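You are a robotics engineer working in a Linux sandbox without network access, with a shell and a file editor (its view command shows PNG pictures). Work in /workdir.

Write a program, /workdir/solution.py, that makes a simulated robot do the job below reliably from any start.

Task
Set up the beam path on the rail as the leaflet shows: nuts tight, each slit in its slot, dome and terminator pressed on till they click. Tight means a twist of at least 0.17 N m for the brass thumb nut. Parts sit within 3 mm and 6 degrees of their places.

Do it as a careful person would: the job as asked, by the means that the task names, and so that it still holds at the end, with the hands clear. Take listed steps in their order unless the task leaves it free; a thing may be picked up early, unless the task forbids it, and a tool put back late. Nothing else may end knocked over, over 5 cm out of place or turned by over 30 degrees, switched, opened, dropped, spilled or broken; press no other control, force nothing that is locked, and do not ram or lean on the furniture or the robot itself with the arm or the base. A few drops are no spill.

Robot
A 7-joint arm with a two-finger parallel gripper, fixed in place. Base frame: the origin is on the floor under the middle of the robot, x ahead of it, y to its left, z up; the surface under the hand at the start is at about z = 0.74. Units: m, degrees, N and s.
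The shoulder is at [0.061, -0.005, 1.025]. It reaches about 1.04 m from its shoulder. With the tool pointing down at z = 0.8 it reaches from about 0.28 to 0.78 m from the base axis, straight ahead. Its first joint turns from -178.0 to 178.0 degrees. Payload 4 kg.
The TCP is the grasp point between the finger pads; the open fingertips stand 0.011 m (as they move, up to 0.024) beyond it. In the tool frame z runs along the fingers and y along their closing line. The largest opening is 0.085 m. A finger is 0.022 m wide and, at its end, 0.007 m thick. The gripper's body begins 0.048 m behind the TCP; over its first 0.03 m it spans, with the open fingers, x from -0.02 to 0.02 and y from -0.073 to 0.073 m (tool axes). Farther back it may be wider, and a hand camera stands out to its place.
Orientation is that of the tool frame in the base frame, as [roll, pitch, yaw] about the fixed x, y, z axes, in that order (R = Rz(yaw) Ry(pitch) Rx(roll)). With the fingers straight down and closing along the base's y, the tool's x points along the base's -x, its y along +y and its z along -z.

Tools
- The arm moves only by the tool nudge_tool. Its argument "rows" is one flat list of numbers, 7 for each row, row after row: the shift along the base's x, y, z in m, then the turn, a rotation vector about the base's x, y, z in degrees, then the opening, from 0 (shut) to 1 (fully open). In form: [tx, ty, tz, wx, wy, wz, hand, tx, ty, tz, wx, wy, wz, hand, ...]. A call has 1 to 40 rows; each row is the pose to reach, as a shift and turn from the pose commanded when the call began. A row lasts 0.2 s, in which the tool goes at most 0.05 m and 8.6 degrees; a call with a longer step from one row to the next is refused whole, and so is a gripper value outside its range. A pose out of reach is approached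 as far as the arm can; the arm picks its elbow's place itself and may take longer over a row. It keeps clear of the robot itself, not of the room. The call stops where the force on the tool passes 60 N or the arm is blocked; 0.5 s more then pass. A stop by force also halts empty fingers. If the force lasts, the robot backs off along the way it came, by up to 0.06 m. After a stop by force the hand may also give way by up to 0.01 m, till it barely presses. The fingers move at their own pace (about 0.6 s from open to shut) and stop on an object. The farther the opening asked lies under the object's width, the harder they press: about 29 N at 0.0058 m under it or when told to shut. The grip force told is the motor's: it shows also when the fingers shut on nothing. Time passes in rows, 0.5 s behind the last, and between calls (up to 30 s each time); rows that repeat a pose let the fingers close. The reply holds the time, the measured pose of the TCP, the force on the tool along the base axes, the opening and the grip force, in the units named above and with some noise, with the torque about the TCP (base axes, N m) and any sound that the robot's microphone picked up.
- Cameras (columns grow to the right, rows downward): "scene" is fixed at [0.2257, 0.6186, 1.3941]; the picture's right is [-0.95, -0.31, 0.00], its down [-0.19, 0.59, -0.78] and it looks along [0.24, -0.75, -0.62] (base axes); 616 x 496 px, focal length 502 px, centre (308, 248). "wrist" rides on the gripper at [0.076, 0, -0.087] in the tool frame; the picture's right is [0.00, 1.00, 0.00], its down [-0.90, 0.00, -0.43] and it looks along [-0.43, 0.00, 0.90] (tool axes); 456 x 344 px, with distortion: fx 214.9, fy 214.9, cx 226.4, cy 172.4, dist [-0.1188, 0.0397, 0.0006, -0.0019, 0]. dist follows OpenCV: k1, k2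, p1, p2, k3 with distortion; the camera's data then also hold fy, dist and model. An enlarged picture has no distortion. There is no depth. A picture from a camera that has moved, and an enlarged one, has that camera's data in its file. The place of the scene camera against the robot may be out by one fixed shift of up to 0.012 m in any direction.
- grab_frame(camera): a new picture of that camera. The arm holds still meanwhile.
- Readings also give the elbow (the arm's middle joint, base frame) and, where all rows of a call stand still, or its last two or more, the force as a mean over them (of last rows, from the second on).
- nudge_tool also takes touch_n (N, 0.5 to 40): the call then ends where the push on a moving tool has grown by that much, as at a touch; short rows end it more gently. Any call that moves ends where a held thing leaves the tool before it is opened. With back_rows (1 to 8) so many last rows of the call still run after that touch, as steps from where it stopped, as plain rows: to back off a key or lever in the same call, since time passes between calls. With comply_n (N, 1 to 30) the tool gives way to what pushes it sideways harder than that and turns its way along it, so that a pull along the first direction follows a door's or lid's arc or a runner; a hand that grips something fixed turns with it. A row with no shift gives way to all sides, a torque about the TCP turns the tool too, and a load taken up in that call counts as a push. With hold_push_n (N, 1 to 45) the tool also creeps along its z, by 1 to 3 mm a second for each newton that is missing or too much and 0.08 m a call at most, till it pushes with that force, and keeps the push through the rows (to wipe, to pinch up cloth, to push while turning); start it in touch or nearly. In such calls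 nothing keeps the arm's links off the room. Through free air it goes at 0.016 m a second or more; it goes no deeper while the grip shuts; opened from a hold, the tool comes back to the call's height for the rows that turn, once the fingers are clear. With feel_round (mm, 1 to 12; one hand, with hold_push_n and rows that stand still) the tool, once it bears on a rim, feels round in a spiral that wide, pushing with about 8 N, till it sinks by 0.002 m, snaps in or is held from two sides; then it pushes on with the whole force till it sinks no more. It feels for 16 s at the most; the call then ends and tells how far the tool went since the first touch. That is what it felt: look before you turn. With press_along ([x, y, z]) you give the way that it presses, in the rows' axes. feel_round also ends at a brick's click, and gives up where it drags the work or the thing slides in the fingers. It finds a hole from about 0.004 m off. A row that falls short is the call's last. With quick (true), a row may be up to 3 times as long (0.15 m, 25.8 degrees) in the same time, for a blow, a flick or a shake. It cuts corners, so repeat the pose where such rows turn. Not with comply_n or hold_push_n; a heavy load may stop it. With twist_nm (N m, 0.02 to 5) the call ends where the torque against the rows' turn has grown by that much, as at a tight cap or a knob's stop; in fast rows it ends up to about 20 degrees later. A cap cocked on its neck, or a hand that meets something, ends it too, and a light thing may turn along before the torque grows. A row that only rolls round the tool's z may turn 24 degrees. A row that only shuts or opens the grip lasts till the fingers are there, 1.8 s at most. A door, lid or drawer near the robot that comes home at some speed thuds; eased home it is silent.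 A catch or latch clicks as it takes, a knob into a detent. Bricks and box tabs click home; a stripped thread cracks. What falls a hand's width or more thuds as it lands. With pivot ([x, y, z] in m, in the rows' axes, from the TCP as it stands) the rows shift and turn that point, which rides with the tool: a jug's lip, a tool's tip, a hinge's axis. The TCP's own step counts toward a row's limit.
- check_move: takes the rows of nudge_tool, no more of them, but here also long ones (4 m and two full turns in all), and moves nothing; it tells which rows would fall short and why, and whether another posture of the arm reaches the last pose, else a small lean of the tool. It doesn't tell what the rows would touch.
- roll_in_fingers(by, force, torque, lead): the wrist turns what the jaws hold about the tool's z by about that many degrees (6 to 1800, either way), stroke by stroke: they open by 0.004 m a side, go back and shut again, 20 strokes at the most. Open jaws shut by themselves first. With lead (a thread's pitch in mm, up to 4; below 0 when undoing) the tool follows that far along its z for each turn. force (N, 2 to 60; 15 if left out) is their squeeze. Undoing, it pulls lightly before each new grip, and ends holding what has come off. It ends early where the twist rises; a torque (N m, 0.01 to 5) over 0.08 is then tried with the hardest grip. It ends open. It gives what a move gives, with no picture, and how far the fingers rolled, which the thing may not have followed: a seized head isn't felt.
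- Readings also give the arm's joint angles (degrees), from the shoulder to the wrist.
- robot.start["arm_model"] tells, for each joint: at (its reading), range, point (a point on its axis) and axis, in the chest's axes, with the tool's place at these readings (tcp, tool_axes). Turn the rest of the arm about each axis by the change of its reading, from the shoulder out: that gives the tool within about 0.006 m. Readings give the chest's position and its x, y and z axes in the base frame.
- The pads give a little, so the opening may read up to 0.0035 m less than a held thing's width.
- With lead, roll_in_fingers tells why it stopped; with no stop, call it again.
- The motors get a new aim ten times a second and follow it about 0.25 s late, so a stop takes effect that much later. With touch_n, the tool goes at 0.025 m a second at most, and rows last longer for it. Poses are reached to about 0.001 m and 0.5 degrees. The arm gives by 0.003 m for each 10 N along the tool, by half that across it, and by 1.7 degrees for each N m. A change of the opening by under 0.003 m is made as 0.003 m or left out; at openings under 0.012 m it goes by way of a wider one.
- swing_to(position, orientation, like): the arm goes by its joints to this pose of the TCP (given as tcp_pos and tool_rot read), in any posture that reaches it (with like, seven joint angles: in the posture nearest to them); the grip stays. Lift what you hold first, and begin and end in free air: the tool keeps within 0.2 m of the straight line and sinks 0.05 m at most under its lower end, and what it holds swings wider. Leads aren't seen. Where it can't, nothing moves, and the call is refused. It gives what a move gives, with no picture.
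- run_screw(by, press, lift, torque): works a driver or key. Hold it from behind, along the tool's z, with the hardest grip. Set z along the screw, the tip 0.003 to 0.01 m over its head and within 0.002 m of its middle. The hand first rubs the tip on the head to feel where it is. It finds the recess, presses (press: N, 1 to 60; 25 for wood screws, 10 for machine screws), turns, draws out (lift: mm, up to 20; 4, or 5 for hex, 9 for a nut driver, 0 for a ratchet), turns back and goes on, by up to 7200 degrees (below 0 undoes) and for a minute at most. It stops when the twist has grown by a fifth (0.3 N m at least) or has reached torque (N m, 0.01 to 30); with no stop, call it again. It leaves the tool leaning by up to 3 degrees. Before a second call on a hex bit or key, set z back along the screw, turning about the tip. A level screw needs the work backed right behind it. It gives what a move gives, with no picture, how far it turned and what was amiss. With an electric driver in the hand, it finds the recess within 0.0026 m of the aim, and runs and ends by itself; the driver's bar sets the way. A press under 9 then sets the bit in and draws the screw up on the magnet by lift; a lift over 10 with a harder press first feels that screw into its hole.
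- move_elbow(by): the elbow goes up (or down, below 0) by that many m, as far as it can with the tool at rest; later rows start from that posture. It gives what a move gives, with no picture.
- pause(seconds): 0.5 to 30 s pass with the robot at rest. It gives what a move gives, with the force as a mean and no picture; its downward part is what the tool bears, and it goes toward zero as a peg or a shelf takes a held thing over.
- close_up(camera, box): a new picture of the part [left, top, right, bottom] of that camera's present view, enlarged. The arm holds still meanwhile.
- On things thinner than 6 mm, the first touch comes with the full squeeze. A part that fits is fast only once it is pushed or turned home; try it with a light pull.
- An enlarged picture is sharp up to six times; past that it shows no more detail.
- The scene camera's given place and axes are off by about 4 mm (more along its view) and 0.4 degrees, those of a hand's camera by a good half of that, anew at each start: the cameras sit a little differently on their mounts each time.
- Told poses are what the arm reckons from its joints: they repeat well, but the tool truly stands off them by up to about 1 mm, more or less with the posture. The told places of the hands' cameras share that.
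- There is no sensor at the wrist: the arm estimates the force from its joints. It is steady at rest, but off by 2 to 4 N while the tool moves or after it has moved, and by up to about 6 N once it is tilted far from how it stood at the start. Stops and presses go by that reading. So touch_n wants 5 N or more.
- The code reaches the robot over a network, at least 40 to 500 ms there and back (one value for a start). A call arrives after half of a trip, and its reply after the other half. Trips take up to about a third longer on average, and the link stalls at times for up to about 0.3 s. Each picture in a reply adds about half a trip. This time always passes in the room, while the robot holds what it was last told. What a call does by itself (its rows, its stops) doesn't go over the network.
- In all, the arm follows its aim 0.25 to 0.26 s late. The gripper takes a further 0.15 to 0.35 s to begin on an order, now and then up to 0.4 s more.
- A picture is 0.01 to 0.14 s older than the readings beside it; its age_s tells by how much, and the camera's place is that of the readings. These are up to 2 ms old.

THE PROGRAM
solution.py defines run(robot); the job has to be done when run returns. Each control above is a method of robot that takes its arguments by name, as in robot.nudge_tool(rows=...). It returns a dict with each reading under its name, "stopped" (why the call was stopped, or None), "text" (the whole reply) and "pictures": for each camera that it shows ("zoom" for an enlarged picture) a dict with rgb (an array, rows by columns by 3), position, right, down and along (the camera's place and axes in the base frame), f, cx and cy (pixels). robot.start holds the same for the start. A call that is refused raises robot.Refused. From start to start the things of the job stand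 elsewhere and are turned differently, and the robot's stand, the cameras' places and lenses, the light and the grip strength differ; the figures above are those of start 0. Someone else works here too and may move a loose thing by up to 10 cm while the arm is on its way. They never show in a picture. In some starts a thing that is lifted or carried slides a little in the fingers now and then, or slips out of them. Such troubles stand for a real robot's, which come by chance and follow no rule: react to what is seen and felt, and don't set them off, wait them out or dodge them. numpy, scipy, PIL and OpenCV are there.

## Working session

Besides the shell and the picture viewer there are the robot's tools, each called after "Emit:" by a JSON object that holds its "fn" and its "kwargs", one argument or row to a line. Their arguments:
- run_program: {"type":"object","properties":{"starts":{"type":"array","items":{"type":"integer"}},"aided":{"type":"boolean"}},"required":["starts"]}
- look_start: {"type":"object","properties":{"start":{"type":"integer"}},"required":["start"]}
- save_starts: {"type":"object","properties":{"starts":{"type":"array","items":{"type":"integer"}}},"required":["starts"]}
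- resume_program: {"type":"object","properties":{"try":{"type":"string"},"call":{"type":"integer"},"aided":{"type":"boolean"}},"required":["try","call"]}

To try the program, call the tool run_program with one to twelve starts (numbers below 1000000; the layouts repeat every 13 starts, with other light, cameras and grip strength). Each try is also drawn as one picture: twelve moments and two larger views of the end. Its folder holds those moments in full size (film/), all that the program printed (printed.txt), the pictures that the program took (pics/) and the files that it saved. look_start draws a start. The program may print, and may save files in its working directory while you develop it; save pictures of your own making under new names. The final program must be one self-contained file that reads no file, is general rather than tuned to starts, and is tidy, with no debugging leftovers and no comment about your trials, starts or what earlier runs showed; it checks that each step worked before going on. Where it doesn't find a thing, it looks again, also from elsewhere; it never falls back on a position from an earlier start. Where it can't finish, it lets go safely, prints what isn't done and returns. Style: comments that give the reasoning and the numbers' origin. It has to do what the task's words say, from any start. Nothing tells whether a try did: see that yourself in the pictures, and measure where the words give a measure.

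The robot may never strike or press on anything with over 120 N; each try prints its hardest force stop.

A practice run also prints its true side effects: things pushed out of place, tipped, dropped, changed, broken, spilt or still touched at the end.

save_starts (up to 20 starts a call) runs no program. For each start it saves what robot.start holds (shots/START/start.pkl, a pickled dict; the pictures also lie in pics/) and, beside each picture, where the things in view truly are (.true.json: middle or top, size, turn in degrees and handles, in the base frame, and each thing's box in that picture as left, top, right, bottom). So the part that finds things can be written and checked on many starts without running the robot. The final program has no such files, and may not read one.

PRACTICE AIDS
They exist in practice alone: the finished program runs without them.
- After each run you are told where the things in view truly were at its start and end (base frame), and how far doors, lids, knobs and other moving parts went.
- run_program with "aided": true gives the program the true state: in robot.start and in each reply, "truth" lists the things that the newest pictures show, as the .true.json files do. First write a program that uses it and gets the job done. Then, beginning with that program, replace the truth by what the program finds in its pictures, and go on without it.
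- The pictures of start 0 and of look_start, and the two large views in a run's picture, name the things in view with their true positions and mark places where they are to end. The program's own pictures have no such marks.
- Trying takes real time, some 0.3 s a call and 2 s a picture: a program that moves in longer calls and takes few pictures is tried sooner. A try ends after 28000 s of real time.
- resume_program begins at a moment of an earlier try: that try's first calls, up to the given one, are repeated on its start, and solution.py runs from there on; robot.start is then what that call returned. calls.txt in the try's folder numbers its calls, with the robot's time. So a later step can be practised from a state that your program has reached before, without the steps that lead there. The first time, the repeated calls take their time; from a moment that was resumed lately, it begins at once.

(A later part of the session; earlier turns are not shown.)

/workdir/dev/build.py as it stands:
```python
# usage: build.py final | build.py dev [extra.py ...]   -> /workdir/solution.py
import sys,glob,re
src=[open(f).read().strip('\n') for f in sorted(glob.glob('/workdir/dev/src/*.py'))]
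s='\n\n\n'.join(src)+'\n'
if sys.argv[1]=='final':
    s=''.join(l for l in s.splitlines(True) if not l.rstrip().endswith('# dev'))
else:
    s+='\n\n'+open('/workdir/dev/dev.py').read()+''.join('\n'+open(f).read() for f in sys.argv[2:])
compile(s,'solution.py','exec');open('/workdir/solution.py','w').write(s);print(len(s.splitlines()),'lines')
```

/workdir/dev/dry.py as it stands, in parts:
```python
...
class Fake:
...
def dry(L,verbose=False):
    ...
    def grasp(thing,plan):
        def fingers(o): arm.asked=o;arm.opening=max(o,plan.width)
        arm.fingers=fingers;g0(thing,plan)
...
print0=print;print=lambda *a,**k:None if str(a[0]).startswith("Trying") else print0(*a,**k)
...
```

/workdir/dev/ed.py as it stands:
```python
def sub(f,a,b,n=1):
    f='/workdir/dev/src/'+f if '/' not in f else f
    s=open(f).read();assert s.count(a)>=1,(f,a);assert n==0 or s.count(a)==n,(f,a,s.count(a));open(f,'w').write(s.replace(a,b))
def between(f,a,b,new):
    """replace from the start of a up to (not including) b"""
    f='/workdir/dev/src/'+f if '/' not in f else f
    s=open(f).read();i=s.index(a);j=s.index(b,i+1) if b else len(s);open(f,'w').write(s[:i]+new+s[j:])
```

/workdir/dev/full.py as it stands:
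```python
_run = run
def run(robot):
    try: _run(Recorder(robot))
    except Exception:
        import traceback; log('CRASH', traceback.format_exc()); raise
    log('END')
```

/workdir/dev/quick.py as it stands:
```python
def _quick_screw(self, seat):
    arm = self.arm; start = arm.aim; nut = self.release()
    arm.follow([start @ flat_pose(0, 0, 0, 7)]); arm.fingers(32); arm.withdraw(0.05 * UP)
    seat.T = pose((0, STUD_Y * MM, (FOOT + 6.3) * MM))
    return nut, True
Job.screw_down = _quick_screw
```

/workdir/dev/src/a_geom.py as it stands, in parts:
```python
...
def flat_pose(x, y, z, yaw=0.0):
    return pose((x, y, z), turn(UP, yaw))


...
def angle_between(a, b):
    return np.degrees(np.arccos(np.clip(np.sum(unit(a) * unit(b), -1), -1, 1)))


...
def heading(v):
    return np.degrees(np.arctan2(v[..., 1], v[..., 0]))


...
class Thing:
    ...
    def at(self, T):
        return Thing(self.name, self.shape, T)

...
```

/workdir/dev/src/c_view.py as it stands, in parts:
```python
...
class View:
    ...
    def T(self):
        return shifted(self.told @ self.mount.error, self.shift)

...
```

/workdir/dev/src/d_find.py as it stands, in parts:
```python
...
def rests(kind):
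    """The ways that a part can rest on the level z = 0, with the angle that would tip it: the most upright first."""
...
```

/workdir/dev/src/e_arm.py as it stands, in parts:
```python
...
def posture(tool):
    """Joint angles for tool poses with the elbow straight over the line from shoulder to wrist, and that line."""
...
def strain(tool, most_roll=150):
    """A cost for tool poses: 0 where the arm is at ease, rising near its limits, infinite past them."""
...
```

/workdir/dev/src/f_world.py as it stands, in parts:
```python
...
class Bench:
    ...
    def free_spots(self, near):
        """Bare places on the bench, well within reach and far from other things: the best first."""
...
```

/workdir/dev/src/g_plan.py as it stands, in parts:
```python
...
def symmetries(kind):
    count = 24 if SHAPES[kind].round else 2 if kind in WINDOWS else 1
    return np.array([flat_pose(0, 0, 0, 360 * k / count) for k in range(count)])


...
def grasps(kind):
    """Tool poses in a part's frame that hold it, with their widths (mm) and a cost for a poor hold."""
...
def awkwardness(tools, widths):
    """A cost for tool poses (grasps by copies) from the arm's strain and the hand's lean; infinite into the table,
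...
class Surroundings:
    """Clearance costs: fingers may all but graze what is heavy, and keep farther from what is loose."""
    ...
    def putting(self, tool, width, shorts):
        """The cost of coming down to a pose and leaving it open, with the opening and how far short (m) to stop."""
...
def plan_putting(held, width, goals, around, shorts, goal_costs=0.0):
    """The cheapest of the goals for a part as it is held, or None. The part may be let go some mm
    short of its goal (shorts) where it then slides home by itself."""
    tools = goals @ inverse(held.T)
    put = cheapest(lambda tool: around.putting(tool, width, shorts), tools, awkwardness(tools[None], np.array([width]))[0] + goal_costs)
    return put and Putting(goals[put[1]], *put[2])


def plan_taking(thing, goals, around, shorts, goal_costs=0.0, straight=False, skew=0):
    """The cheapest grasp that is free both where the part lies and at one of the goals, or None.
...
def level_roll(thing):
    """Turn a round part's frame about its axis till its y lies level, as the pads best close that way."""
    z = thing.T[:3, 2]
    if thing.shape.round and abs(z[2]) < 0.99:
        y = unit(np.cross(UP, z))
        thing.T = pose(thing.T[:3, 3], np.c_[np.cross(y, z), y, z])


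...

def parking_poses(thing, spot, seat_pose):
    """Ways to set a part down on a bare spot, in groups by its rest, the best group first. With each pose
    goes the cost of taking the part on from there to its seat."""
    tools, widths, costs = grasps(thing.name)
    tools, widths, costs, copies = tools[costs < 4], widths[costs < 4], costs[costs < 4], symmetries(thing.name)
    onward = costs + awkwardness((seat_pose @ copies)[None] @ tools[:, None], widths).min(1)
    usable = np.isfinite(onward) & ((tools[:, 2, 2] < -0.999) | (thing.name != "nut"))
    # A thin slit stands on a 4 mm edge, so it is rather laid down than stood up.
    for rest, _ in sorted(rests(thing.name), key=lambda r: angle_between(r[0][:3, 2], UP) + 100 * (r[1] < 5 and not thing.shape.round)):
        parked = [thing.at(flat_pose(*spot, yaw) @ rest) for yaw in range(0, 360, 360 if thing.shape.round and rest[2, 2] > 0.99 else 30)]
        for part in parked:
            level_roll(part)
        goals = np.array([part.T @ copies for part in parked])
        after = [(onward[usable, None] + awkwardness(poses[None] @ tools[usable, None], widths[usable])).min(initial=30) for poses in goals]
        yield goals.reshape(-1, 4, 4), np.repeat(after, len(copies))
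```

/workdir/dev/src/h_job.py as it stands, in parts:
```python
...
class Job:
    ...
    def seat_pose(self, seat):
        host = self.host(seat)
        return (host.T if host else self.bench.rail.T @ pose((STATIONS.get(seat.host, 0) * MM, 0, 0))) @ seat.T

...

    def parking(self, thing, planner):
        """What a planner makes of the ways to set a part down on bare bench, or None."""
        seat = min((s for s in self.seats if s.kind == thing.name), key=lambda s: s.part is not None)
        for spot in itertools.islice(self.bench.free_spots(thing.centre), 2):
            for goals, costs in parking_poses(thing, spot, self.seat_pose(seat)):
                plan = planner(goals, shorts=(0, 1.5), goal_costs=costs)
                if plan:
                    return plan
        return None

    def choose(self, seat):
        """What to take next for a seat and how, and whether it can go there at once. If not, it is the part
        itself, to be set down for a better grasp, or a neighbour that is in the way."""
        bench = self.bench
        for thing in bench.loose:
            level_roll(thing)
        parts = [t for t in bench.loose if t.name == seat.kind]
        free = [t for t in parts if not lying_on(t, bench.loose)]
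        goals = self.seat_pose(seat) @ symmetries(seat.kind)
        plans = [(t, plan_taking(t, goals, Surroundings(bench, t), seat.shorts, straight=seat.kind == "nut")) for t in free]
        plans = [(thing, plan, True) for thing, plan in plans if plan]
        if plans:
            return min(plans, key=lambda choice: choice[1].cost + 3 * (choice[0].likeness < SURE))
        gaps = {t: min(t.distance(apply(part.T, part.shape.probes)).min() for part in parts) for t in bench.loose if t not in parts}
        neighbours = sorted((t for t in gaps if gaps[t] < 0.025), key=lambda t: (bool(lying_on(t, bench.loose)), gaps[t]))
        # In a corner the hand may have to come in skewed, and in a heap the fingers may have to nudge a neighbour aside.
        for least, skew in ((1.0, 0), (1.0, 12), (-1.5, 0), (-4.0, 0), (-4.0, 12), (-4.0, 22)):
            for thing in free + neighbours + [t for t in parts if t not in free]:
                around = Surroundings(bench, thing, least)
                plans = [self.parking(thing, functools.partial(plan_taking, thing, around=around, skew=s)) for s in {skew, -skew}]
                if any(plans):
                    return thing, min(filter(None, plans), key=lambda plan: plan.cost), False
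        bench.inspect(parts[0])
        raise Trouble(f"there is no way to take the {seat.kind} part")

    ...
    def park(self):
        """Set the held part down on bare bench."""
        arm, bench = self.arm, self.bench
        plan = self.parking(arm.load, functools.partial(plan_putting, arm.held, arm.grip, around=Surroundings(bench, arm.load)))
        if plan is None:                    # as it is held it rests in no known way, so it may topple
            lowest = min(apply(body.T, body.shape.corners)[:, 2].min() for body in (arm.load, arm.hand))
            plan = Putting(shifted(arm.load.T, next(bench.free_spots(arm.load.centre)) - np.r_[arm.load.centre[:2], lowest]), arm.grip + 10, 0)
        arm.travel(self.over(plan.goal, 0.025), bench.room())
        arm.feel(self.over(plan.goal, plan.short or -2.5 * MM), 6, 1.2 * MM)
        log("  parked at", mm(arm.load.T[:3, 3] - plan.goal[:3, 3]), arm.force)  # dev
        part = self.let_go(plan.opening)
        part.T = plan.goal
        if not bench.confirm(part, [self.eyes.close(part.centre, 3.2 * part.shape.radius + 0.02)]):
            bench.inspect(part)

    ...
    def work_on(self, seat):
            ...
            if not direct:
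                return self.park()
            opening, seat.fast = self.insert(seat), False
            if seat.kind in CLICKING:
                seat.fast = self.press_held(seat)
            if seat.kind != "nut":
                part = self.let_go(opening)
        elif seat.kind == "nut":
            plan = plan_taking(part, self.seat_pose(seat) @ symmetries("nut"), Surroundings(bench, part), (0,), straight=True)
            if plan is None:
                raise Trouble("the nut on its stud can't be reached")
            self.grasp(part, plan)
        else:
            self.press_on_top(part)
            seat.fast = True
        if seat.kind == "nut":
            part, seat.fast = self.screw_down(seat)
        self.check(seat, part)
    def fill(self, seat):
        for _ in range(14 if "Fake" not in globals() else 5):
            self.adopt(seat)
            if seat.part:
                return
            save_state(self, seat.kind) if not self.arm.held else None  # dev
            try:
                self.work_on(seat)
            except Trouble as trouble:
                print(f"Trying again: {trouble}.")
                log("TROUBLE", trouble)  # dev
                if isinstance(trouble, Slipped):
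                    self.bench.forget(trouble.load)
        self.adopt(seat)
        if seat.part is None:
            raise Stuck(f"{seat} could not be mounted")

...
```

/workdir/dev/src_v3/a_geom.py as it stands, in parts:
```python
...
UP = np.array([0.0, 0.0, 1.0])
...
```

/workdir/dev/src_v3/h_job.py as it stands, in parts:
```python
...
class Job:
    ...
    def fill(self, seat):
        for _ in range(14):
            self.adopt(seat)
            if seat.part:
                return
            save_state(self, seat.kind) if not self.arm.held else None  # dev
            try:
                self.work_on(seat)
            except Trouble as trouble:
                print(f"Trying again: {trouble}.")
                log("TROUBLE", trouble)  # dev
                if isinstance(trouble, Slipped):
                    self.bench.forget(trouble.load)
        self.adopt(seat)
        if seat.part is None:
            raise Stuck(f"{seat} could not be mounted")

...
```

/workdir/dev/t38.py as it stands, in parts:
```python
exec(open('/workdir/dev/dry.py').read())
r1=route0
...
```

```bash
cd /workdir && export OMP_NUM_THREADS=1 OPENBLAS_NUM_THREADS=1 && cat dev/t37.py dev/t38.py; cat > dev/t39.py <<'E'
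exec(open('/workdir/dev/dry.py').read())
L=int(sys.argv[1]);job=dry(L);b=job.bench
seat=next(s for s in job.seats if s.part is None);print(seat, job.seat_pose(seat)[:3,3], heading(job.seat_pose(seat)[:3,0]))
part=next(t for t in b.loose if t.name==seat.kind);print(part.T.round(2))
tools,widths,costs=grasps(seat.kind);copies=symmetries(seat.kind)
places=(job.seat_pose(seat)@copies)[None]@tools[:,None];pc=awkwardness(places,widths)
around=Surroundings(b,part)
lean=np.degrees(np.arctan2(tools[:,0,2],-tools[:,2,2])).round();lean2=np.degrees(np.arctan2(tools[:,1,2],-tools[:,2,2])).round()
picks=(part.T@copies)[None]@tools[:,None];kc=awkwardness(picks,widths)
for w in np.unique(widths):
  for l in np.unique((lean if w==30 else lean2)[widths==w]):
    m=(widths==w)&((lean if w==30 else lean2)==l)
    if abs(l)>70: continue
    g=np.flatnonzero(m);g=g[np.argsort(costs[g])]
    free=[(k,c) for k in g[:40] for c in range(2) if np.isfinite(pc[k,c]) and np.isfinite(around.putting(places[k,c],w,seat.shorts)[0])]
    print(w,l,m.sum(),'place',pc[m].min(0).round(1),'pick',kc[m].min(0).round(1),'free',len(free),[posture(places[g[0],c])[0][3:].round() for c in range(2)], [round(float(strain(places[g[0],c])),1) for c in range(2)])
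E
python3 dev/t39.py 9; python3 dev/t39.py 12
```

```text
exec(open('/workdir/dev/dry.py').read())
ims=[]
for L,k in((6,'purple'),(8,'green'),(1,'terminator'),(5,'terminator')):
    job=dry(L);b=job.bench;t=[t for t in b.loose if t.name==k][0]
    print(k,t.centre,'r',np.hypot(*t.centre[:2]),'z axis',t.T[:3,2],'x axis',t.T[:3,0],'in tray',b.tray.local(t.centre))
    tools,widths,costs=grasps(k);picks=(t.T@symmetries(k))[None]@tools[:,None];aw=awkwardness(picks,widths)
    print(' reachable',np.isfinite(aw).sum(),'best',aw.min())
    R=b.room(t);res=[]
    for g,c in np.argwhere(np.isfinite(aw))[::3]:
        h=hand_at(picks[g,c],widths[g]+6);gs=[Room([o]).gap(h,.01) for o in R.things];res.append((min(gs)/MM,R.things[int(np.argmin(gs))].name,widths[g],int(angle_between(picks[g,c][:3,2],-UP)),round(aw[g,c],1)))
    print(sorted(res)[::-1][:6]);s=Surroundings(b,t);print('takeable',sum(np.isfinite(s.taking(picks[g,c],widths[g])[0]) for g,c in np.argwhere(np.isfinite(aw))))
    n=[m for m in BENCH if m[:3]=='L%02d'%L][-1];_,V,_,fx=load_bench(n);vs=closest_views(V,t.centre,.03)
    ims+=[crop(v,t,b.things(),t.centre,f'{n} {k}',.06) for v in vs]+[np.zeros((9,9,3),np.uint8)]*(3-len(vs))
sheet(ims,3)
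exec(open('/workdir/dev/dry.py').read())
r1=route0
def route0(start,goal,opening,held,room,headroom,margin):
    r=r1(start,goal,opening,held,room,headroom,margin)
    if r is None and margin<.004 and not SEEN:
        SEEN.append(1)
        for nm,T in(('start',start),('goal',goal)):
            print(nm,T[:3,3],'z',T[:3,2],posture(T)[0],'span',np.linalg.norm(posture(T)[1]),held and held.name)
            for rise in(0,.02,.04,.06,.09,.12):
                S=shifted(T,rise*UP);bs=[hand_at(S,opening)]+([held.at(S@held.T)] if held else [])
                print('  ',rise,strain(S,168),[min((round(Room([o]).gap(b,.02)/MM,1),o.name) for o in room.things) for b in bs])
    return r
for L in(1,12): SEEN=[];dry(L)
ims=[]
for L,k in((8,'terminator'),):
    job=dry(L);b=job.bench;t=[t for t in b.loose if t.name==k][0]
    print(k,t.centre,'r',np.hypot(*t.centre[:2]),'z axis',t.T[:3,2],'x axis',t.T[:3,0],'in tray',b.tray.local(t.centre))
    tools,widths,costs=grasps(k);picks=(t.T@symmetries(k))[None]@tools[:,None];aw=awkwardness(picks,widths)
    print(' reachable',np.isfinite(aw).sum(),'best',aw.min())
    R=b.room(t);res=[]
    for g,c in np.argwhere(np.isfinite(aw))[::1]:
        h=hand_at(picks[g,c],widths[g]+6);gs=[Room([o]).gap(h,.01) for o in R.things];res.append((round(min(gs)/MM,1),R.things[int(np.argmin(gs))].name,widths[g],int(angle_between(picks[g,c][:3,2],-UP)),round(aw[g,c],1)))
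    print(sorted(res)[::-1][:6])
    n=[m for m in BENCH if m[:3]=='L%02d'%L][-1];_,V,_,fx=load_bench(n);vs=closest_views(V,t.centre,.03)
    ims+=[crop(v,t,b.things(),t.centre,f'{n} {k}',.06) for v in vs]+[np.zeros((9,9,3),np.uint8)]*(3-len(vs))
sheet(ims,3)
9 16s {'rows': 2009, 'route': 0.10197854042053223, 'low': np.float64(0.08499999999999996), 'legs': 3} takes 18 ['nut:2.29/2', 'nut:2.69/14', 'nut:7.31/18', 'nut:4.84/45', 'nut:7.08/9', 'nut:4.84/45', 'blue:33.7/22', 'blue:33.5/0', 'blue:33.3/15', 'blue:33.3/15', 'blue:33.3/15'] ['STUCK the blue part on the silver could not be mounted']
the blue part on the silver [ 0.557 -0.105  0.78 ] -89.96316886705998
[[-1.   -0.    0.    0.38]
 [ 0.   -0.01 -1.   -0.13]
 [ 0.   -1.    0.01  0.75]
 [ 0.    0.    0.    1.  ]]
9.0 -60.0 66 place [inf inf] pick [inf inf] free 0 [array([  0.,  12., 146.,  14.]), array([ 146.,   24.,  -77., -172.])] [inf, inf]
9.0 -45.0 64 place [inf inf] pick [inf inf] free 0 [array([  0.,   8., 136.,  12.]), array([138.,  24., -40., 177.])] [inf, inf]
9.0 -30.0 66 place [0.6 inf] pick [inf inf] free 8 [array([47.,  5., 99.,  9.]), array([124.,  68.,  -9., 128.])] [0.0, inf]
9.0 -15.0 70 place [0.1 inf] pick [inf inf] free 40 [array([71.,  3., 74.,  9.]), array([ 108.,   -9.,   25., -158.])] [0.0, inf]
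9.0 0.0 72 place [ 0. inf] pick [inf inf] free 40 [array([91., -0., 49., 12.]), array([  91.,   -0.,   49., -168.])] [0.0, inf]
9.0 15.0 70 place [0.1 inf] pick [inf inf] free 40 [array([108.,  -9.,  25.,  22.]), array([  71.,    3.,   74., -171.])] [0.0, inf]
9.0 30.0 66 place [inf inf] pick [2.2 inf] free 0 [array([124.,  68.,  -9., -52.]), array([  47.,    5.,   99., -171.])] [1.6, inf]
9.0 45.0 64 place [3.1 inf] pick [1.2 inf] free 1 [array([138.,  24., -40.,  -3.]), array([   0.,    8.,  136., -168.])] [2.2, inf]
9.0 60.0 66 place [inf inf] pick [0.5 inf] free 0 [array([146.,  24., -77.,   8.]), array([   0.,   12.,  146., -166.])] [inf, inf]
30.0 -60.0 66 place [3.7 4. ] pick [inf inf] free 42 [array([ 62., -43.,  94., 143.]), array([  89.,   58.,   74., -149.])] [1.6, 1.9]
30.0 -45.0 64 place [2.6 2.5] pick [inf inf] free 72 [array([ 72., -36.,  81., 140.]), array([  93.,   51.,   63., -139.])] [1.4, 1.3]
30.0 -30.0 64 place [1.5 1.1] pick [inf inf] free 75 [array([ 80., -28.,  69., 133.]), array([  94.,   39.,   53., -123.])] [1.0, 0.6]
30.0 -15.0 66 place [0.6 0.2] pick [inf inf] free 75 [array([ 86., -17.,  57., 121.]), array([  94.,   21.,   47., -102.])] [0.5, 0.1]
30.0 0.0 68 place [0.1 0. ] pick [inf inf] free 75 [array([ 91.,  -0.,  49., 102.]), array([ 91.,  -0.,  49., -78.])] [0.1, 0.0]
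30.0 15.0 66 place [0.1 0.1] pick [inf inf] free 75 [array([94., 21., 47., 78.]), array([ 86., -17.,  57., -59.])] [0.0, 0.0]
30.0 30.0 64 place [0.6 0.6] pick [inf inf] free 75 [array([94., 39., 53., 57.]), array([ 80., -28.,  69., -47.])] [0.0, 0.0]
30.0 45.0 64 place [1.3 1.3] pick [inf inf] free 72 [array([93., 51., 63., 41.]), array([ 72., -36.,  81., -40.])] [0.0, 0.0]
30.0 60.0 66 place [2.2 2.3] pick [inf inf] free 9 [array([89., 58., 74., 31.]), array([ 62., -43.,  94., -37.])] [0.0, 0.0]
12 23s {'rows': 2529, 'route': 0.08404326438903809, 'low': np.float64(0.08499999999999996), 'legs': 3} takes 22 ['nut:6.52/57', 'orange:1.09/0', 'red:10.1/5', 'red:10/26', 'purple:15.8/14', 'purple:9.05/41', 'orange:13.3/46', 'orange:7.34/15', 'orange:7.34/15', 'orange:7.34/15', 'orange:7.34/15'] ['STUCK the orange part on the teal could not be mounted']
the orange part on the teal [ 0.455 -0.282  0.78 ] -86.13952981724411
[[-0.    0.01  1.    0.24]
 [-1.   -0.   -0.   -0.32]
 [ 0.   -1.    0.01  0.75]
 [ 0.    0.    0.    1.  ]]
16 -60.0 66 place [inf inf] pick [inf inf] free 0 [array([  0.,  33., 139.,  39.]), array([ 130.,   74.,  -60., -179.])] [inf, inf]
16 -45.0 64 place [inf inf] pick [inf inf] free 0 [array([ 43.,  20., 108.,  26.]), array([128.,  80., -41., 161.])] [0.7, inf]
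16 -30.0 66 place [0.6 0.7] pick [inf inf] free 80 [array([63., 14., 87., 25.]), array([120., -70.,  26., -61.])] [0.0, 0.2]
16 -15.0 70 place [0.1 0.7] pick [inf inf] free 80 [array([81.,  9., 66., 29.]), array([ 109.,  -22.,   30., -115.])] [0.0, 0.7]
16 0.0 72 place [0.  1.4] pick [inf inf] free 80 [array([96., -0., 46., 39.]), array([  96.,   -0.,   46., -141.])] [0.0, 1.4]
16 15.0 70 place [0.1 inf] pick [inf inf] free 40 [array([109., -22.,  30.,  65.]), array([  81.,    9.,   66., -151.])] [0.0, inf]
16 30.0 66 place [0.6 inf] pick [2.2 inf] free 40 [array([120., -70.,  26., 119.]), array([  63.,   14.,   87., -155.])] [0.0, inf]
16 45.0 64 place [inf inf] pick [1.2 inf] free 0 [array([128.,  80., -41., -19.]), array([  43.,   20.,  108., -154.])] [1.6, inf]
16 60.0 66 place [inf inf] pick [0.5 inf] free 0 [array([130.,  74., -60.,   1.]), array([   0.,   33.,  139., -141.])] [1.6, inf]
30 -60.0 66 place [inf inf] pick [inf inf] free 0 [array([ 34., -32., 118., 146.]), array([ 120.,   89.,   60., -170.])] [inf, inf]
30 -45.0 64 place [3.2 3.1] pick [inf inf] free 48 [array([ 54., -24.,  99., 150.]), array([ 119.,   81.,   44., -152.])] [2.0, inf]
30 -30.0 66 place [2.4 0.6] pick [inf inf] free 77 [array([ 69., -18.,  81., 148.]), array([ 114.,   59.,   33., -120.])] [1.9, 0.1]
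30 -15.0 70 place [1.6 0.1] pick [inf inf] free 78 [array([ 83., -12.,  63., 143.]), array([106.,  23.,  34., -78.])] [1.5, 0.0]
30 0.0 72 place [0.8 0. ] pick [inf inf] free 74 [array([ 96.,  -0.,  46., 129.]), array([ 96.,  -0.,  46., -51.])] [0.9, 0.0]
30 15.0 70 place [0.3 0.1] pick [inf inf] free 78 [array([106.,  23.,  34., 102.]), array([ 83., -12.,  63., -37.])] [0.2, 0.0]
30 30.0 66 place [0.6 0.6] pick [inf inf] free 77 [array([114.,  59.,  33.,  60.]), array([ 69., -18.,  81., -32.])] [0.0, 0.0]
30 45.0 64 place [1.3 1.3] pick [inf inf] free 65 [array([119.,  81.,  44.,  28.]), array([ 54., -24.,  99., -30.])] [0.0, 0.0]
30 60.0 66 place [2.2 inf] pick [inf inf] free 23 [array([120.,  89.,  60.,  10.]), array([ 34., -32., 118., -34.])] [0.0, inf]
```

```bash
cd /workdir && export OMP_NUM_THREADS=1 OPENBLAS_NUM_THREADS=1 && grep -n "def rests" -A22 dev/src/d_find.py; cat > dev/t40.py <<'E'
exec(open('/workdir/dev/dry.py').read())
L=int(sys.argv[1]);job=dry(L);b=job.bench
seat=next(s for s in job.seats if s.part is None);print(seat)
print([(r[0][2,:3].round(2),round(r[1],1)) for r in rests(seat.kind)])
part=next(t for t in b.loose if t.name==seat.kind)
spot=next(b.free_spots(part.centre));print(spot)
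for goals,costs in parking_poses(part,spot,job.seat_pose(seat)):
    t=time.time();p=plan_taking(part,goals,Surroundings(b,part),(0,1.5),costs)
    print(goals[0][2,:3].round(2),costs.min(),p and (p.cost,p.width,angle_between(p.grasp[:3,2],-UP)),time.time()-t)
E
python3 dev/t40.py 9 | tail -8; python3 dev/t40.py 12 | tail -8
```

```text
338:def rests(kind):
339-    """The ways that a part can rest on the level z = 0, with the angle that would tip it: the most upright first."""
340-    shape, found = SHAPES[kind], {}
341-    weights = [ConvexHull(corners).volume for _, corners in shape.solids]
342-    middle = np.average([(corners.min(0) + corners.max(0)) / 2 for _, corners in shape.solids], 0, weights)
343-    for plane in np.unique(ConvexHull(shape.corners).equations.round(5), axis=0):
344-        R = rotation_between(plane[:3], -UP)
345-        corners = (shape.corners - middle) @ R.T
346-        height = -corners[:, 2].min()
347-        face = corners[corners[:, 2] < 0.05 * MM - height, :2]
348-        margin = -ConvexHull(face, qhull_options="QJ").equations[:, 2].max() if len(face) > 2 else 0
349-        way = tuple(np.round([plane[2]] if shape.round else [plane[2], *np.abs(plane[:2])] if kind in WINDOWS else plane[:3], 1))
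350-        if margin > 0.04 * height and way not in found:
351-            found[way] = pose(height * UP - R @ middle, R), np.degrees(np.arctan2(margin, height))
352-    return sorted(found.values(), key=lambda rest: -rest[0][2, 2])
9 16s {'rows': 2009, 'route': 0.1059112548828125, 'low': np.float64(0.08499999999999996), 'legs': 3} takes 18 ['nut:2.29/2', 'nut:2.69/14', 'nut:7.31/18', 'nut:4.84/45', 'nut:7.08/9', 'nut:4.84/45', 'blue:33.7/22', 'blue:33.5/0', 'blue:33.3/15', 'blue:33.3/15', 'blue:33.3/15'] ['STUCK the blue part on the silver could not be mounted']
the blue part on the silver
[(array([0., 0., 1.]), np.float64(4.2)), (array([1.  , 0.  , 0.08]), np.float64(57.4)), (array([-0.  ,  1.  ,  0.01]), np.float64(11.3)), (array([-0., -0., -1.]), np.float64(9.8))]
[ 0.38  -0.032  0.74 ]
[1.   0.   0.08] 6.465597208548694 None 0.0249176025390625
[0.   1.   0.01] 30.0 (np.float64(33.27209445212895), np.float64(9.0), np.float64(74.99999999995569)) 0.04729342460632324
[0. 0. 1.] 1.4166713229288639 (np.float64(9.582389582597395), np.float64(9.0), np.float64(30.000000000168473)) 0.03743314743041992
[-0. -0. -1.] 30.0 (np.float64(40.384363032802995), np.float64(9.0), np.float64(149.9999999996515)) 0.03650069236755371
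12 22s {'rows': 2529, 'route': 0.08197975158691406, 'low': np.float64(0.08499999999999996), 'legs': 3} takes 22 ['nut:6.52/57', 'orange:1.09/0', 'red:10.1/5', 'red:10/26', 'purple:15.8/14', 'purple:9.05/41', 'orange:13.3/46', 'orange:7.34/15', 'orange:7.34/15', 'orange:7.34/15', 'orange:7.34/15'] ['STUCK the orange part on the teal could not be mounted']
the orange part on the teal
[(array([0., 0., 1.]), np.float64(19.1)), (array([-0.  ,  1.  ,  0.01]), np.float64(25.4)), (array([1., 0., 0.]), np.float64(61.7)), (array([-0., -0., -1.]), np.float64(16.3))]
[ 0.281 -0.23   0.74 ]
[0. 0. 1.] 1.0649499080879916 None 0.06326937675476074
[0.   1.   0.01] 5.206675837342322 (np.float64(7.342918639931649), np.int64(16), np.float64(74.99999999995569)) 0.05578327178955078
[1. 0. 0.] 6.382666128222036 None 0.029915332794189453
[-0. -0. -1.] 30.0 (np.float64(35.55373057810731), np.int64(16), np.float64(119.99999999981381)) 0.04775714874267578
```

```bash
cd /workdir && export OMP_NUM_THREADS=1 OPENBLAS_NUM_THREADS=1 && python3 - <<'E'
exec(open('dev/ed.py').read())
between('g_plan.py','def parking_poses',None,'''def parked(thing, spot):
    """A part in each of the ways that it can rest on a spot, with a cost where it may topple."""
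    for rest, tipping in rests(thing.name):
        for yaw in range(0, 360, 360 if thing.shape.round and abs(rest[2, 2]) > 0.99 else 30):
            part = thing.at(flat_pose(*spot, yaw) @ rest)
            level_roll(part)
            yield part, 6 * (tipping < 5 and not thing.shape.round)        # a slit that stands on its 4 mm edge
''')
between('h_job.py','    def parking(self','    def choose(','''    def plan_for(self, seat, part, around):
        """How to take a part so that it can go into a seat at once, or None. A nut is turned by the wrist's own axis."""
        return plan_taking(part, self.seat_pose(seat) @ symmetries(seat.kind), around, seat.shorts, straight=seat.kind == "nut")

    def parking(self, thing):
        """Poses in which a part can be set down on bare bench, and the cost of taking it on from each to its seat."""
        seat = min((s for s in self.seats if s.kind == thing.name), key=lambda s: s.part is not None)
        around, copies, goals, costs = Surroundings(self.bench, thing), symmetries(thing.name), [], []
        for spot in itertools.islice(self.bench.free_spots(thing.centre), 2):
            for part, risk in parked(thing, spot):
                onward = self.plan_for(seat, part, around)
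                goals += list(part.T @ copies)
                costs += [risk + (onward.cost if onward else 20)] * len(copies)
        return {"goals": np.array(goals), "shorts": (0, 1.5), "goal_costs": np.array(costs)}

''')
sub('h_job.py','''        goals = self.seat_pose(seat) @ symmetries(seat.kind)
        plans = [(t, plan_taking(t, goals, Surroundings(bench, t), seat.shorts, straight=seat.kind == "nut")) for t in free]
''','''        plans = [(t, self.plan_for(seat, t, Surroundings(bench, t))) for t in free]
''')
sub('h_job.py','''        # In a corner the hand may''','''        parking = functools.cache(self.parking)
        # In a corner the hand may''')
sub('h_job.py','''                plans = [self.parking(thing, functools.partial(plan_taking, thing, around=around, skew=s)) for s in {skew, -skew}]
''','''                plans = [plan_taking(thing, around=around, skew=s, **parking(thing)) for s in {skew, -skew}]
''')
sub('h_job.py','''        plan = self.parking(arm.load, functools.partial(plan_putting, arm.held, arm.grip, around=Surroundings(bench, arm.load)))
''','''        plan = plan_putting(arm.held, arm.grip, around=Surroundings(bench, arm.load), **self.parking(arm.load))
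''')
sub('h_job.py','''            plan = plan_taking(part, self.seat_pose(seat) @ symmetries("nut"), Surroundings(bench, part), (0,), straight=True)
''','''            plan = self.plan_for(seat, part, Surroundings(bench, part))
''')
sub('h_job.py','''range(14 if "Fake" not in globals() else 5)''','range(14)')
E
grep -n "class Thing" -A28 dev/src/a_geom.py
(python3 dev/dry.py 0,2,4,6,8,10,12 > /tmp/dry0.txt 2>&1 &) ; python3 dev/dry.py 1,3,5,7,9,11 > /tmp/dry1.txt 2>&1; sleep 45; cat /tmp/dry0.txt /tmp/dry1.txt
```

```text
298:class Thing:
299-    """A shape at a pose."""
300-
301-    def __init__(self, name, shape, T):
302-        self.name, self.shape, self.T = name, shape, T
303-        self.likeness = 0.0                 # how well pictures bore the pose out
304-
305-    @property
306-    def centre(self):
307-        return apply(self.T, self.shape.centre)
308-
309-    def at(self, T):
310-        return Thing(self.name, self.shape, T)
311-
312-    def local(self, points):
313-        return (np.asarray(points) - self.T[:3, 3]) @ self.T[:3, :3]
314-
315-    def distance(self, points):
316-        return self.shape.distance(self.local(points))
317-
318-    def hides(self, points, eye, slack=0.2 * MM):
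319-        return self.shape.hides(self.local(points), self.local(eye), slack)
320-
321-    def cast(self, origins, rays):
322-        return self.shape.cast(self.local(origins), rays @ self.T[:3, :3])
323-
324-
325-def hidden_by(things, points, eye, slack=-0.3 * MM):
326-    hidden = np.zeros(len(points), bool)
0 45s {'rows': 2398, 'route': 0.07496333122253418, 'low': np.float64(0.08499999999999996), 'legs': 3} takes 21 ['red:11.7/15', 'red:8.25/45'] []
2 5s {'rows': 2359, 'route': 0.08691024780273438, 'low': np.float64(0.08499999999999996), 'legs': 3} takes 20 ['terminator:5.76/45'] []
4 53s {'rows': 2845, 'route': 0.0838160514831543, 'low': np.float64(0.08499999999999985), 'legs': 3} takes 24 ['nut:2.29/1', 'nut:6.03/54', 'nut:6.44/11', 'nut:2.29/0', 'nut:7.16/16', 'nut:2.29/0', 'orange:1.09/1', 'green:10.4/15', 'green:6.88/45', 'orange:7.52/11', 'orange:1.26/0', 'terminator:6.46/44'] []
6 62s {'rows': 2868, 'route': 0.0961465835571289, 'low': np.float64(0.08386887584969727), 'legs': 3} takes 24 ['nut:2.29/1', 'nut:2.29/2', 'nut:2.35/1', 'nut:8.82/30', 'nut:4.72/45', 'dome:4.11/0', 'purple:18.1/15', 'purple:9.04/56', 'dome:2.06/0', 'terminator:12.1/15', 'terminator:6.69/45'] []
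8 19s {'rows': 2756, 'route': 0.06950879096984863, 'low': np.float64(0.08499999999999996), 'legs': 3} takes 22 ['nut:5.32/53', 'blue:5.21/29', 'green:16.8/35', 'green:7.33/41', 'orange:7.56/31', 'terminator:12/1', 'terminator:6.53/45'] []
10 33s {'rows': 2834, 'route': 0.5697054862976074, 'low': np.float64(0.08499999999999996), 'legs': 3} takes 23 ['nut:2.29/1', 'nut:2.89/1', 'nut:3.72/1', 'nut:8.28/13', 'nut:4.82/45', 'orange:1.09/1', 'green:11.7/5', 'green:8.32/41', 'orange:9.2/4', 'orange:6.88/45', 'terminator:9.38/60'] ['NOROUTE margin 0.015']
1 91s {'rows': 2711, 'route': 0.09750795364379883, 'low': np.float64(0.08484617612024992), 'legs': 4} takes 23 ['nut:2.29/2', 'nut:2.3/3', 'nut:2.73/14', 'nut:7.2/12', 'nut:2.29/0', 'orange:1.6/16', 'green:17.8/16', 'green:7.48/41', 'orange:9.48/1', 'orange:7.21/45', 'terminator:11.5/60'] []
3 30s {'rows': 2664, 'route': 0.08974528312683105, 'low': np.float64(0.08499999999999985), 'legs': 3} takes 23 ['nut:2.29/1', 'nut:2.34/2', 'nut:5.4/17', 'nut:2.29/0', 'nut:7.33/20', 'nut:2.29/0', 'white:14.1/6', 'white:10.6/41', 'terminator:5.75/44'] []
5 12s {'rows': 2491, 'route': 0.08899879455566406, 'low': np.float64(0.08499999999999996), 'legs': 3} takes 22 ['nut:2.29/2', 'nut:2.36/2', 'nut:2.63/10', 'nut:5.98/7', 'nut:2.3/0', 'terminator:14.9/33', 'terminator:7.04/30'] []
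7 22s {'rows': 2562, 'route': 0.07657861709594727, 'low': np.float64(0.08499999999999996), 'legs': 3} takes 21 ['yellow:11.3/4', 'yellow:7.66/41', 'orange:7.1/45', 'terminator:7.92/33'] []
9 21s {'rows': 2679, 'route': 0.10047698020935059, 'low': np.float64(0.08499999999999996), 'legs': 3} takes 23 ['nut:2.29/2', 'nut:2.69/14', 'nut:8.54/18', 'nut:4.84/45', 'nut:8.31/9', 'nut:4.84/45', 'blue:12.5/8', 'blue:1.57/0', 'dome:8.2/30', 'terminator:9.32/30'] []
11 5s {'rows': 2342, 'route': 0.07520771026611328, 'low': np.float64(0.08499999999999996), 'legs': 3} takes 20 ['terminator:8.89/32'] []
```

```bash
cd /workdir && sleep 20; cat /tmp/dry0.txt | tail -1; pgrep -fa dry.py; cat dev/dev.py; cat dev/sumlog.py; python3 dev/build.py dev dev/quick.py dev/full.py
```

```text
10 33s {'rows': 2834, 'route': 0.5697054862976074, 'low': np.float64(0.08499999999999996), 'legs': 3} takes 23 ['nut:2.29/1', 'nut:2.89/1', 'nut:3.72/1', 'nut:8.28/13', 'nut:4.82/45', 'orange:1.09/1', 'green:11.7/5', 'green:8.32/41', 'orange:9.2/4', 'orange:6.88/45', 'terminator:9.38/60'] ['NOROUTE margin 0.015']
# development hooks: logging, overlays, snapshots (never part of the final program)
import pickle as _pickle, time as _time, os as _os
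np.set_printoptions(precision=3, suppress=True, linewidth=200)
_LOG = dict(calls=0, t0=_time.time(), clock=0.0, n=0, dir='.')
def log(*a):
    with open(_LOG['dir'] + '/log.txt', 'a') as f:
        print('[%d %.0fs]' % (_LOG['calls'], _time.time() - _LOG['t0']), *[('%.3g' % x if isinstance(x, float) else x) for x in a], file=f)
def mm(x): return np.round(np.asarray(x) / MM, 1)
def overlay(v, things, others=(), sc=1, label=''):
    im = cv2.resize(v.rgb[..., ::-1], None, fx=sc, fy=sc, interpolation=cv2.INTER_CUBIC)
    for t in things:
        for tr in traces_of(t, [v], list(others) + list(things), 1500):
            tr.measure(max(0.35 * MM, 0.7 * v.pixel_size(t.centre)))
            for q, f in zip(tr.pixels, tr.found): cv2.circle(im, tuple(np.round(((q + 0.5) * sc - 0.5) * 16).astype(int)), 12, (0, 255, 0) if f > 0.4 else (0, 0, 255), -1, cv2.LINE_AA, 4)
    cv2.putText(im, label, (3, 12), 0, 0.45, (0, 255, 255), 1); return im
def snap(label, v, things, others=()):
    _LOG['n'] += 1
    cv2.imwrite(_LOG['dir'] + '/o%03d_%02d_%s.jpg' % (_LOG['calls'], _LOG['n'] % 100, label.split()[0]), overlay(v, things, others, label='%d %s' % (_LOG['calls'], label)), [1, 88])
def sheet(ims, cols, out='/workdir/pics/m.png'):
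    h = max(i.shape[0] for i in ims); w = max(i.shape[1] for i in ims); M = np.zeros((-(-len(ims) // cols) * h, cols * w, 3), np.uint8)
    for k, i in enumerate(ims): M[k // cols * h:k // cols * h + i.shape[0], k % cols * w:k % cols * w + i.shape[1]] = i
    cv2.imwrite(out, M)
class Recorder:
    def __init__(s, robot):
        s.robot, s.start, s.Refused = robot, robot.start, robot.Refused
        s.f = open('calls.pkl', 'ab'); _pickle.dump(('start', {}, robot.start), s.f); s.f.flush()
    def __getattr__(s, name):
        def call(**a):
            try: r = getattr(s.robot, name)(**a)
            except s.Refused as e:
                log('REFUSED', name, e); _pickle.dump((name, a, str(e)), s.f); s.f.flush(); raise
            _LOG['calls'] += 1; _pickle.dump((name, a, r), s.f); s.f.flush()
            with open('calls.log', 'a') as f:
                print(_LOG['calls'], name, {k: (len(v) // 7 if k == 'rows' else np.round(v, 3).tolist() if not isinstance(v, str) else v) for k, v in a.items()}, '|', r.get('text', '').replace('\n', ' ; ') if name not in ('close_up', 'grab_frame') else '', file=f)
            return r
        return call
def save_state(job, tag):
    b = job.bench; ts = lambda L: [(t.name, t.T, t.likeness) for t in L]
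    _pickle.dump(dict(fixed=ts([b.rail, b.tray, b.mat]), furniture=ts(b.furniture), loose=ts(b.loose), mounted=ts(b.mounted), last=ts(b.last_seen.values()), bare=b.bare_table,
                      fast=[s.fast for s in job.seats], seats=[b.mounted.index(s.part) if s.part in b.mounted else None for s in job.seats], mount=(job.eyes.mount.error, job.eyes.mount.table_colour), lens=job.eyes.lens, in_tool=job.eyes.in_tool, asked=job.arm.asked, calls=_LOG['calls']),
                 open(_LOG['dir'] + '/state%03d.pkl' % _LOG['calls'], 'wb'))
    log('STATE', tag)
def load_state(robot, path):
    d = _pickle.load(open(path, 'rb'))
    def ts(L):
        out = [Thing(n, SHAPES[n], T) for n, T, _ in L]
        for t, x in zip(out, L): t.likeness = x[2]
        return out
    start = robot.start
    if 'tcp_pos' not in start:
        f = open(_os.path.dirname(path) + '/calls.pkl', 'rb'); R = []
        try:
            while True: R.append(_pickle.load(f)[2])
        except EOFError: pass
        R = [r for r in R if not isinstance(r, str)]; first = int(open(_os.path.dirname(path) + '/first.txt').read()) if _os.path.exists(_os.path.dirname(path) + '/first.txt') else 0
        start = [r for r in R[:d['calls'] - first + 1] if 'tcp_pos' in r][-1]
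    open(_LOG['dir'] + '/first.txt', 'w').write(str(d['calls']))
    robot.start = {**start, 'pictures': {'wrist': d['lens']}}
    job = Job(robot); b = job.bench
    b.rail, b.tray, b.mat = ts(d['fixed']); b.furniture, b.loose, b.mounted, b.last_seen, b.bare_table = ts(d['furniture']), ts(d['loose']), ts(d['mounted']), {t.name: t for t in ts(d['last'])} if isinstance(d['last'], list) else {}, d['bare']
    for s, k in zip(job.seats, d['seats']): s.part = None if k is None else b.mounted[k]
    for s, k in zip(job.seats, d.get('fast', [])): s.fast = k
    job.eyes.mount.error, job.eyes.mount.table_colour = d['mount']; job.eyes.in_tool = d['in_tool']; job.arm.asked = d['asked']; _LOG['calls'] = d['calls']
    return job
def keep(tag, view, tool, held, load, others, opening):
    with open(_LOG['dir'] + '/keep.pkl', 'ab') as f:
        _pickle.dump(dict(tag=tag, call=_LOG['calls'], name=held.name, tool=tool, start=held.T, fitted=inverse(tool) @ load.T, base=held.likeness, opening=opening, others=[(o.name, o.T) for o in others],
                          picture=dict(rgb=view.rgb, f=view.f, cx=view.c[0] + 0.5, cy=view.c[1] + 0.5, position=view.told[:3, 3], right=view.told[:3, 0], down=view.told[:3, 1], along=view.told[:3, 2]),
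                          mount=(view.mount.error, view.mount.table_colour)), f)
# usage: sumlog.py run-prefix...  : the eventful lines of each log
import sys,glob,re
for pre in sys.argv[1:]:
    for d in sorted(glob.glob(f'/workdir/runs/{pre}*')):
        L=open(d+'/log.txt').read().splitlines(); print('==',d.split('/')[-1],L[-1][:60])
        for l in L:
            m=re.search(r'found (\w+) ([\d.]+)',l)
            if re.search(r'TROUBLE|CRASH|Error|REFUSED|hunt|parked|felt round|REVIEW|on top|find rail|no way|roll ',l) or (m and float(m.group(2))<0.43): print(l[:170])
        try: print('   printed:',[x for x in open(d+'/printed.txt').read().splitlines() if not x.startswith('Trying')][-6:])
        except Exception: pass
2497 lines
```

```bash
cd /workdir && export OMP_NUM_THREADS=1 OPENBLAS_NUM_THREADS=1; sleep 30; tail -1 /tmp/dry0.txt; pkill -f dry.py; cat > dev/t41.py <<'E'
exec(open('/workdir/dev/dry.py').read())
class O(list):
    def append(s,x):
        list.append(s,x)
        if x[:4] in('take','TROU','NORO','INSP'): print0('%.0f'%(time.time()-T0),x[:110],flush=True)
OUT=O();T0=time.time()
p0=Job.parking
def pk(s,t):
    t0=time.time();r=p0(s,t);print0('  parking',t.name,'%.1f'%(time.time()-t0),len(r['goals']),r['goal_costs'].min().round(1),flush=True);return r
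Job.parking=pk
dry(int(sys.argv[1]))
E
timeout 300 python3 dev/t41.py 12
```

```text
12 60s {'rows': 2823, 'route': 0.07416725158691406, 'low': np.float64(0.08499999999999985), 'legs': 3} takes 24 ['nut:6.52/57', 'orange:1.09/0', 'red:12.2/5', 'red:8.78/41', 'purple:18.3/14', 'purple:8.6/41', 'orange:9.59/1', 'orange:7.31/45', 'terminator:11.5/1', 'terminator:7.6/45'] []
1 take silver cost 1.04 lean in part 0 lean 0 tip [ 0.  0. 30.] 44 56
3 take stage cost 2.26 lean in part 0 lean 0 tip [ 0.  0. 11.] 47.4 59.4
4 take teal cost 1.35 lean in part 0 lean 0 tip [ 0.  0. 30.] 44 56
5 take detector cost 1.08 lean in part 0 lean 0 tip [ 0.  0. 41.] 46 58
6 take nut cost 2.35 lean in part 0 lean 2 tip [0. 0. 4.] 24.8 36.8
6 take nut cost 2.3 lean in part 0 lean 3 tip [0. 0. 4.] 24.8 36.8
7 take nut cost 3.63 lean in part 0 lean 2 tip [0.  0.  7.5] 24.8 36.8
7 take nut cost 6.52 lean in part 0 lean 57 tip [0. 0. 6.] 24.8 36.8
9 take orange cost 1.09 lean in part 0 lean 0 tip [ 0.  0. 31.] 16 28
  parking red 8.6 192 7.6
19 take red cost 12.2 lean in part 90 lean 5 tip [ 0.5  0.  28.9] 30 42
  parking red 8.5 192 7.6
28 take red cost 8.78 lean in part 45 lean 41 tip [ 5.3 -0.  36.9] 30 42
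30 take yellow cost 1.57 lean in part 0 lean 0 tip [ 0.  0. 31.] 30 42
32 take blue cost 2.25 lean in part 15 lean 15 tip [-1.8  0.  31.9] 30 42
33 take green cost 1.95 lean in part 0 lean 0 tip [ 4.  0. 31.] 30 42
35 take white cost 1.57 lean in part 0 lean 0 tip [ 0.  0. 31.] 30 42
  parking purple 5.2 192 6.9
42 take purple cost 18.3 lean in part 90 lean 14 tip [-2.4 -5.  23. ] 46 58
  parking purple 5.2 192 6.9
48 take purple cost 8.6 lean in part 45 lean 41 tip [-5.3  0.  36.9] 30 42
  parking orange 11.4 192 1.3
59 take orange cost 9.59 lean in part 90 lean 1 tip [-3.5  0.  23. ] 30 42
  parking orange 11.8 192 1.3
72 take orange cost 7.31 lean in part 45 lean 45 tip [ 3.5 -0.  35.7] 30 42
73 take powder cost 2.74 lean in part 0 lean 0 tip [0.  0.  4.5] 35 47
74 take dome cost 1.65 lean in part 0 lean 0 tip [0.  0.  1.5] 24.8 36.8
76 take screen cost 2.21 lean in part 0 lean 0 tip [ 0.  0. 31.] 10 22
  parking terminator 2.3 672 1.7
80 take terminator cost 11.5 lean in part 90 lean 1 tip [ 3.5 -0.  22.7] 15.2 27.2
  parking terminator 2.3 672 1.7
82 take terminator cost 7.6 lean in part 45 lean 45 tip [-2.   0.  10.3] 15.2 27.2
12 82s {'rows': 2823, 'route': 0.0798649787902832, 'low': np.float64(0.08499999999999985), 'legs': 3} takes 24 ['nut:6.52/57', 'orange:1.09/0', 'red:12.2/5', 'red:8.78/41', 'purple:18.3/14', 'purple:8.6/41', 'orange:9.59/1', 'orange:7.31/45', 'terminator:11.5/1', 'terminator:7.6/45'] []
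```

```bash
cd /workdir && python3 dev/build.py dev dev/full.py && cp -r dev/src dev/src_v4 && ls runs | tail -5 && df -h /workdir | tail -1 && free -m | head -2
```

```text
2490 lines
017_start41
017_start42
017_start43
017_start44
017_start45
/dev/vda        252G  3.2G   79G   4% /
               total        used        free      shared  buff/cache   available
Mem:            3984         345        3662          13         200        3639
```

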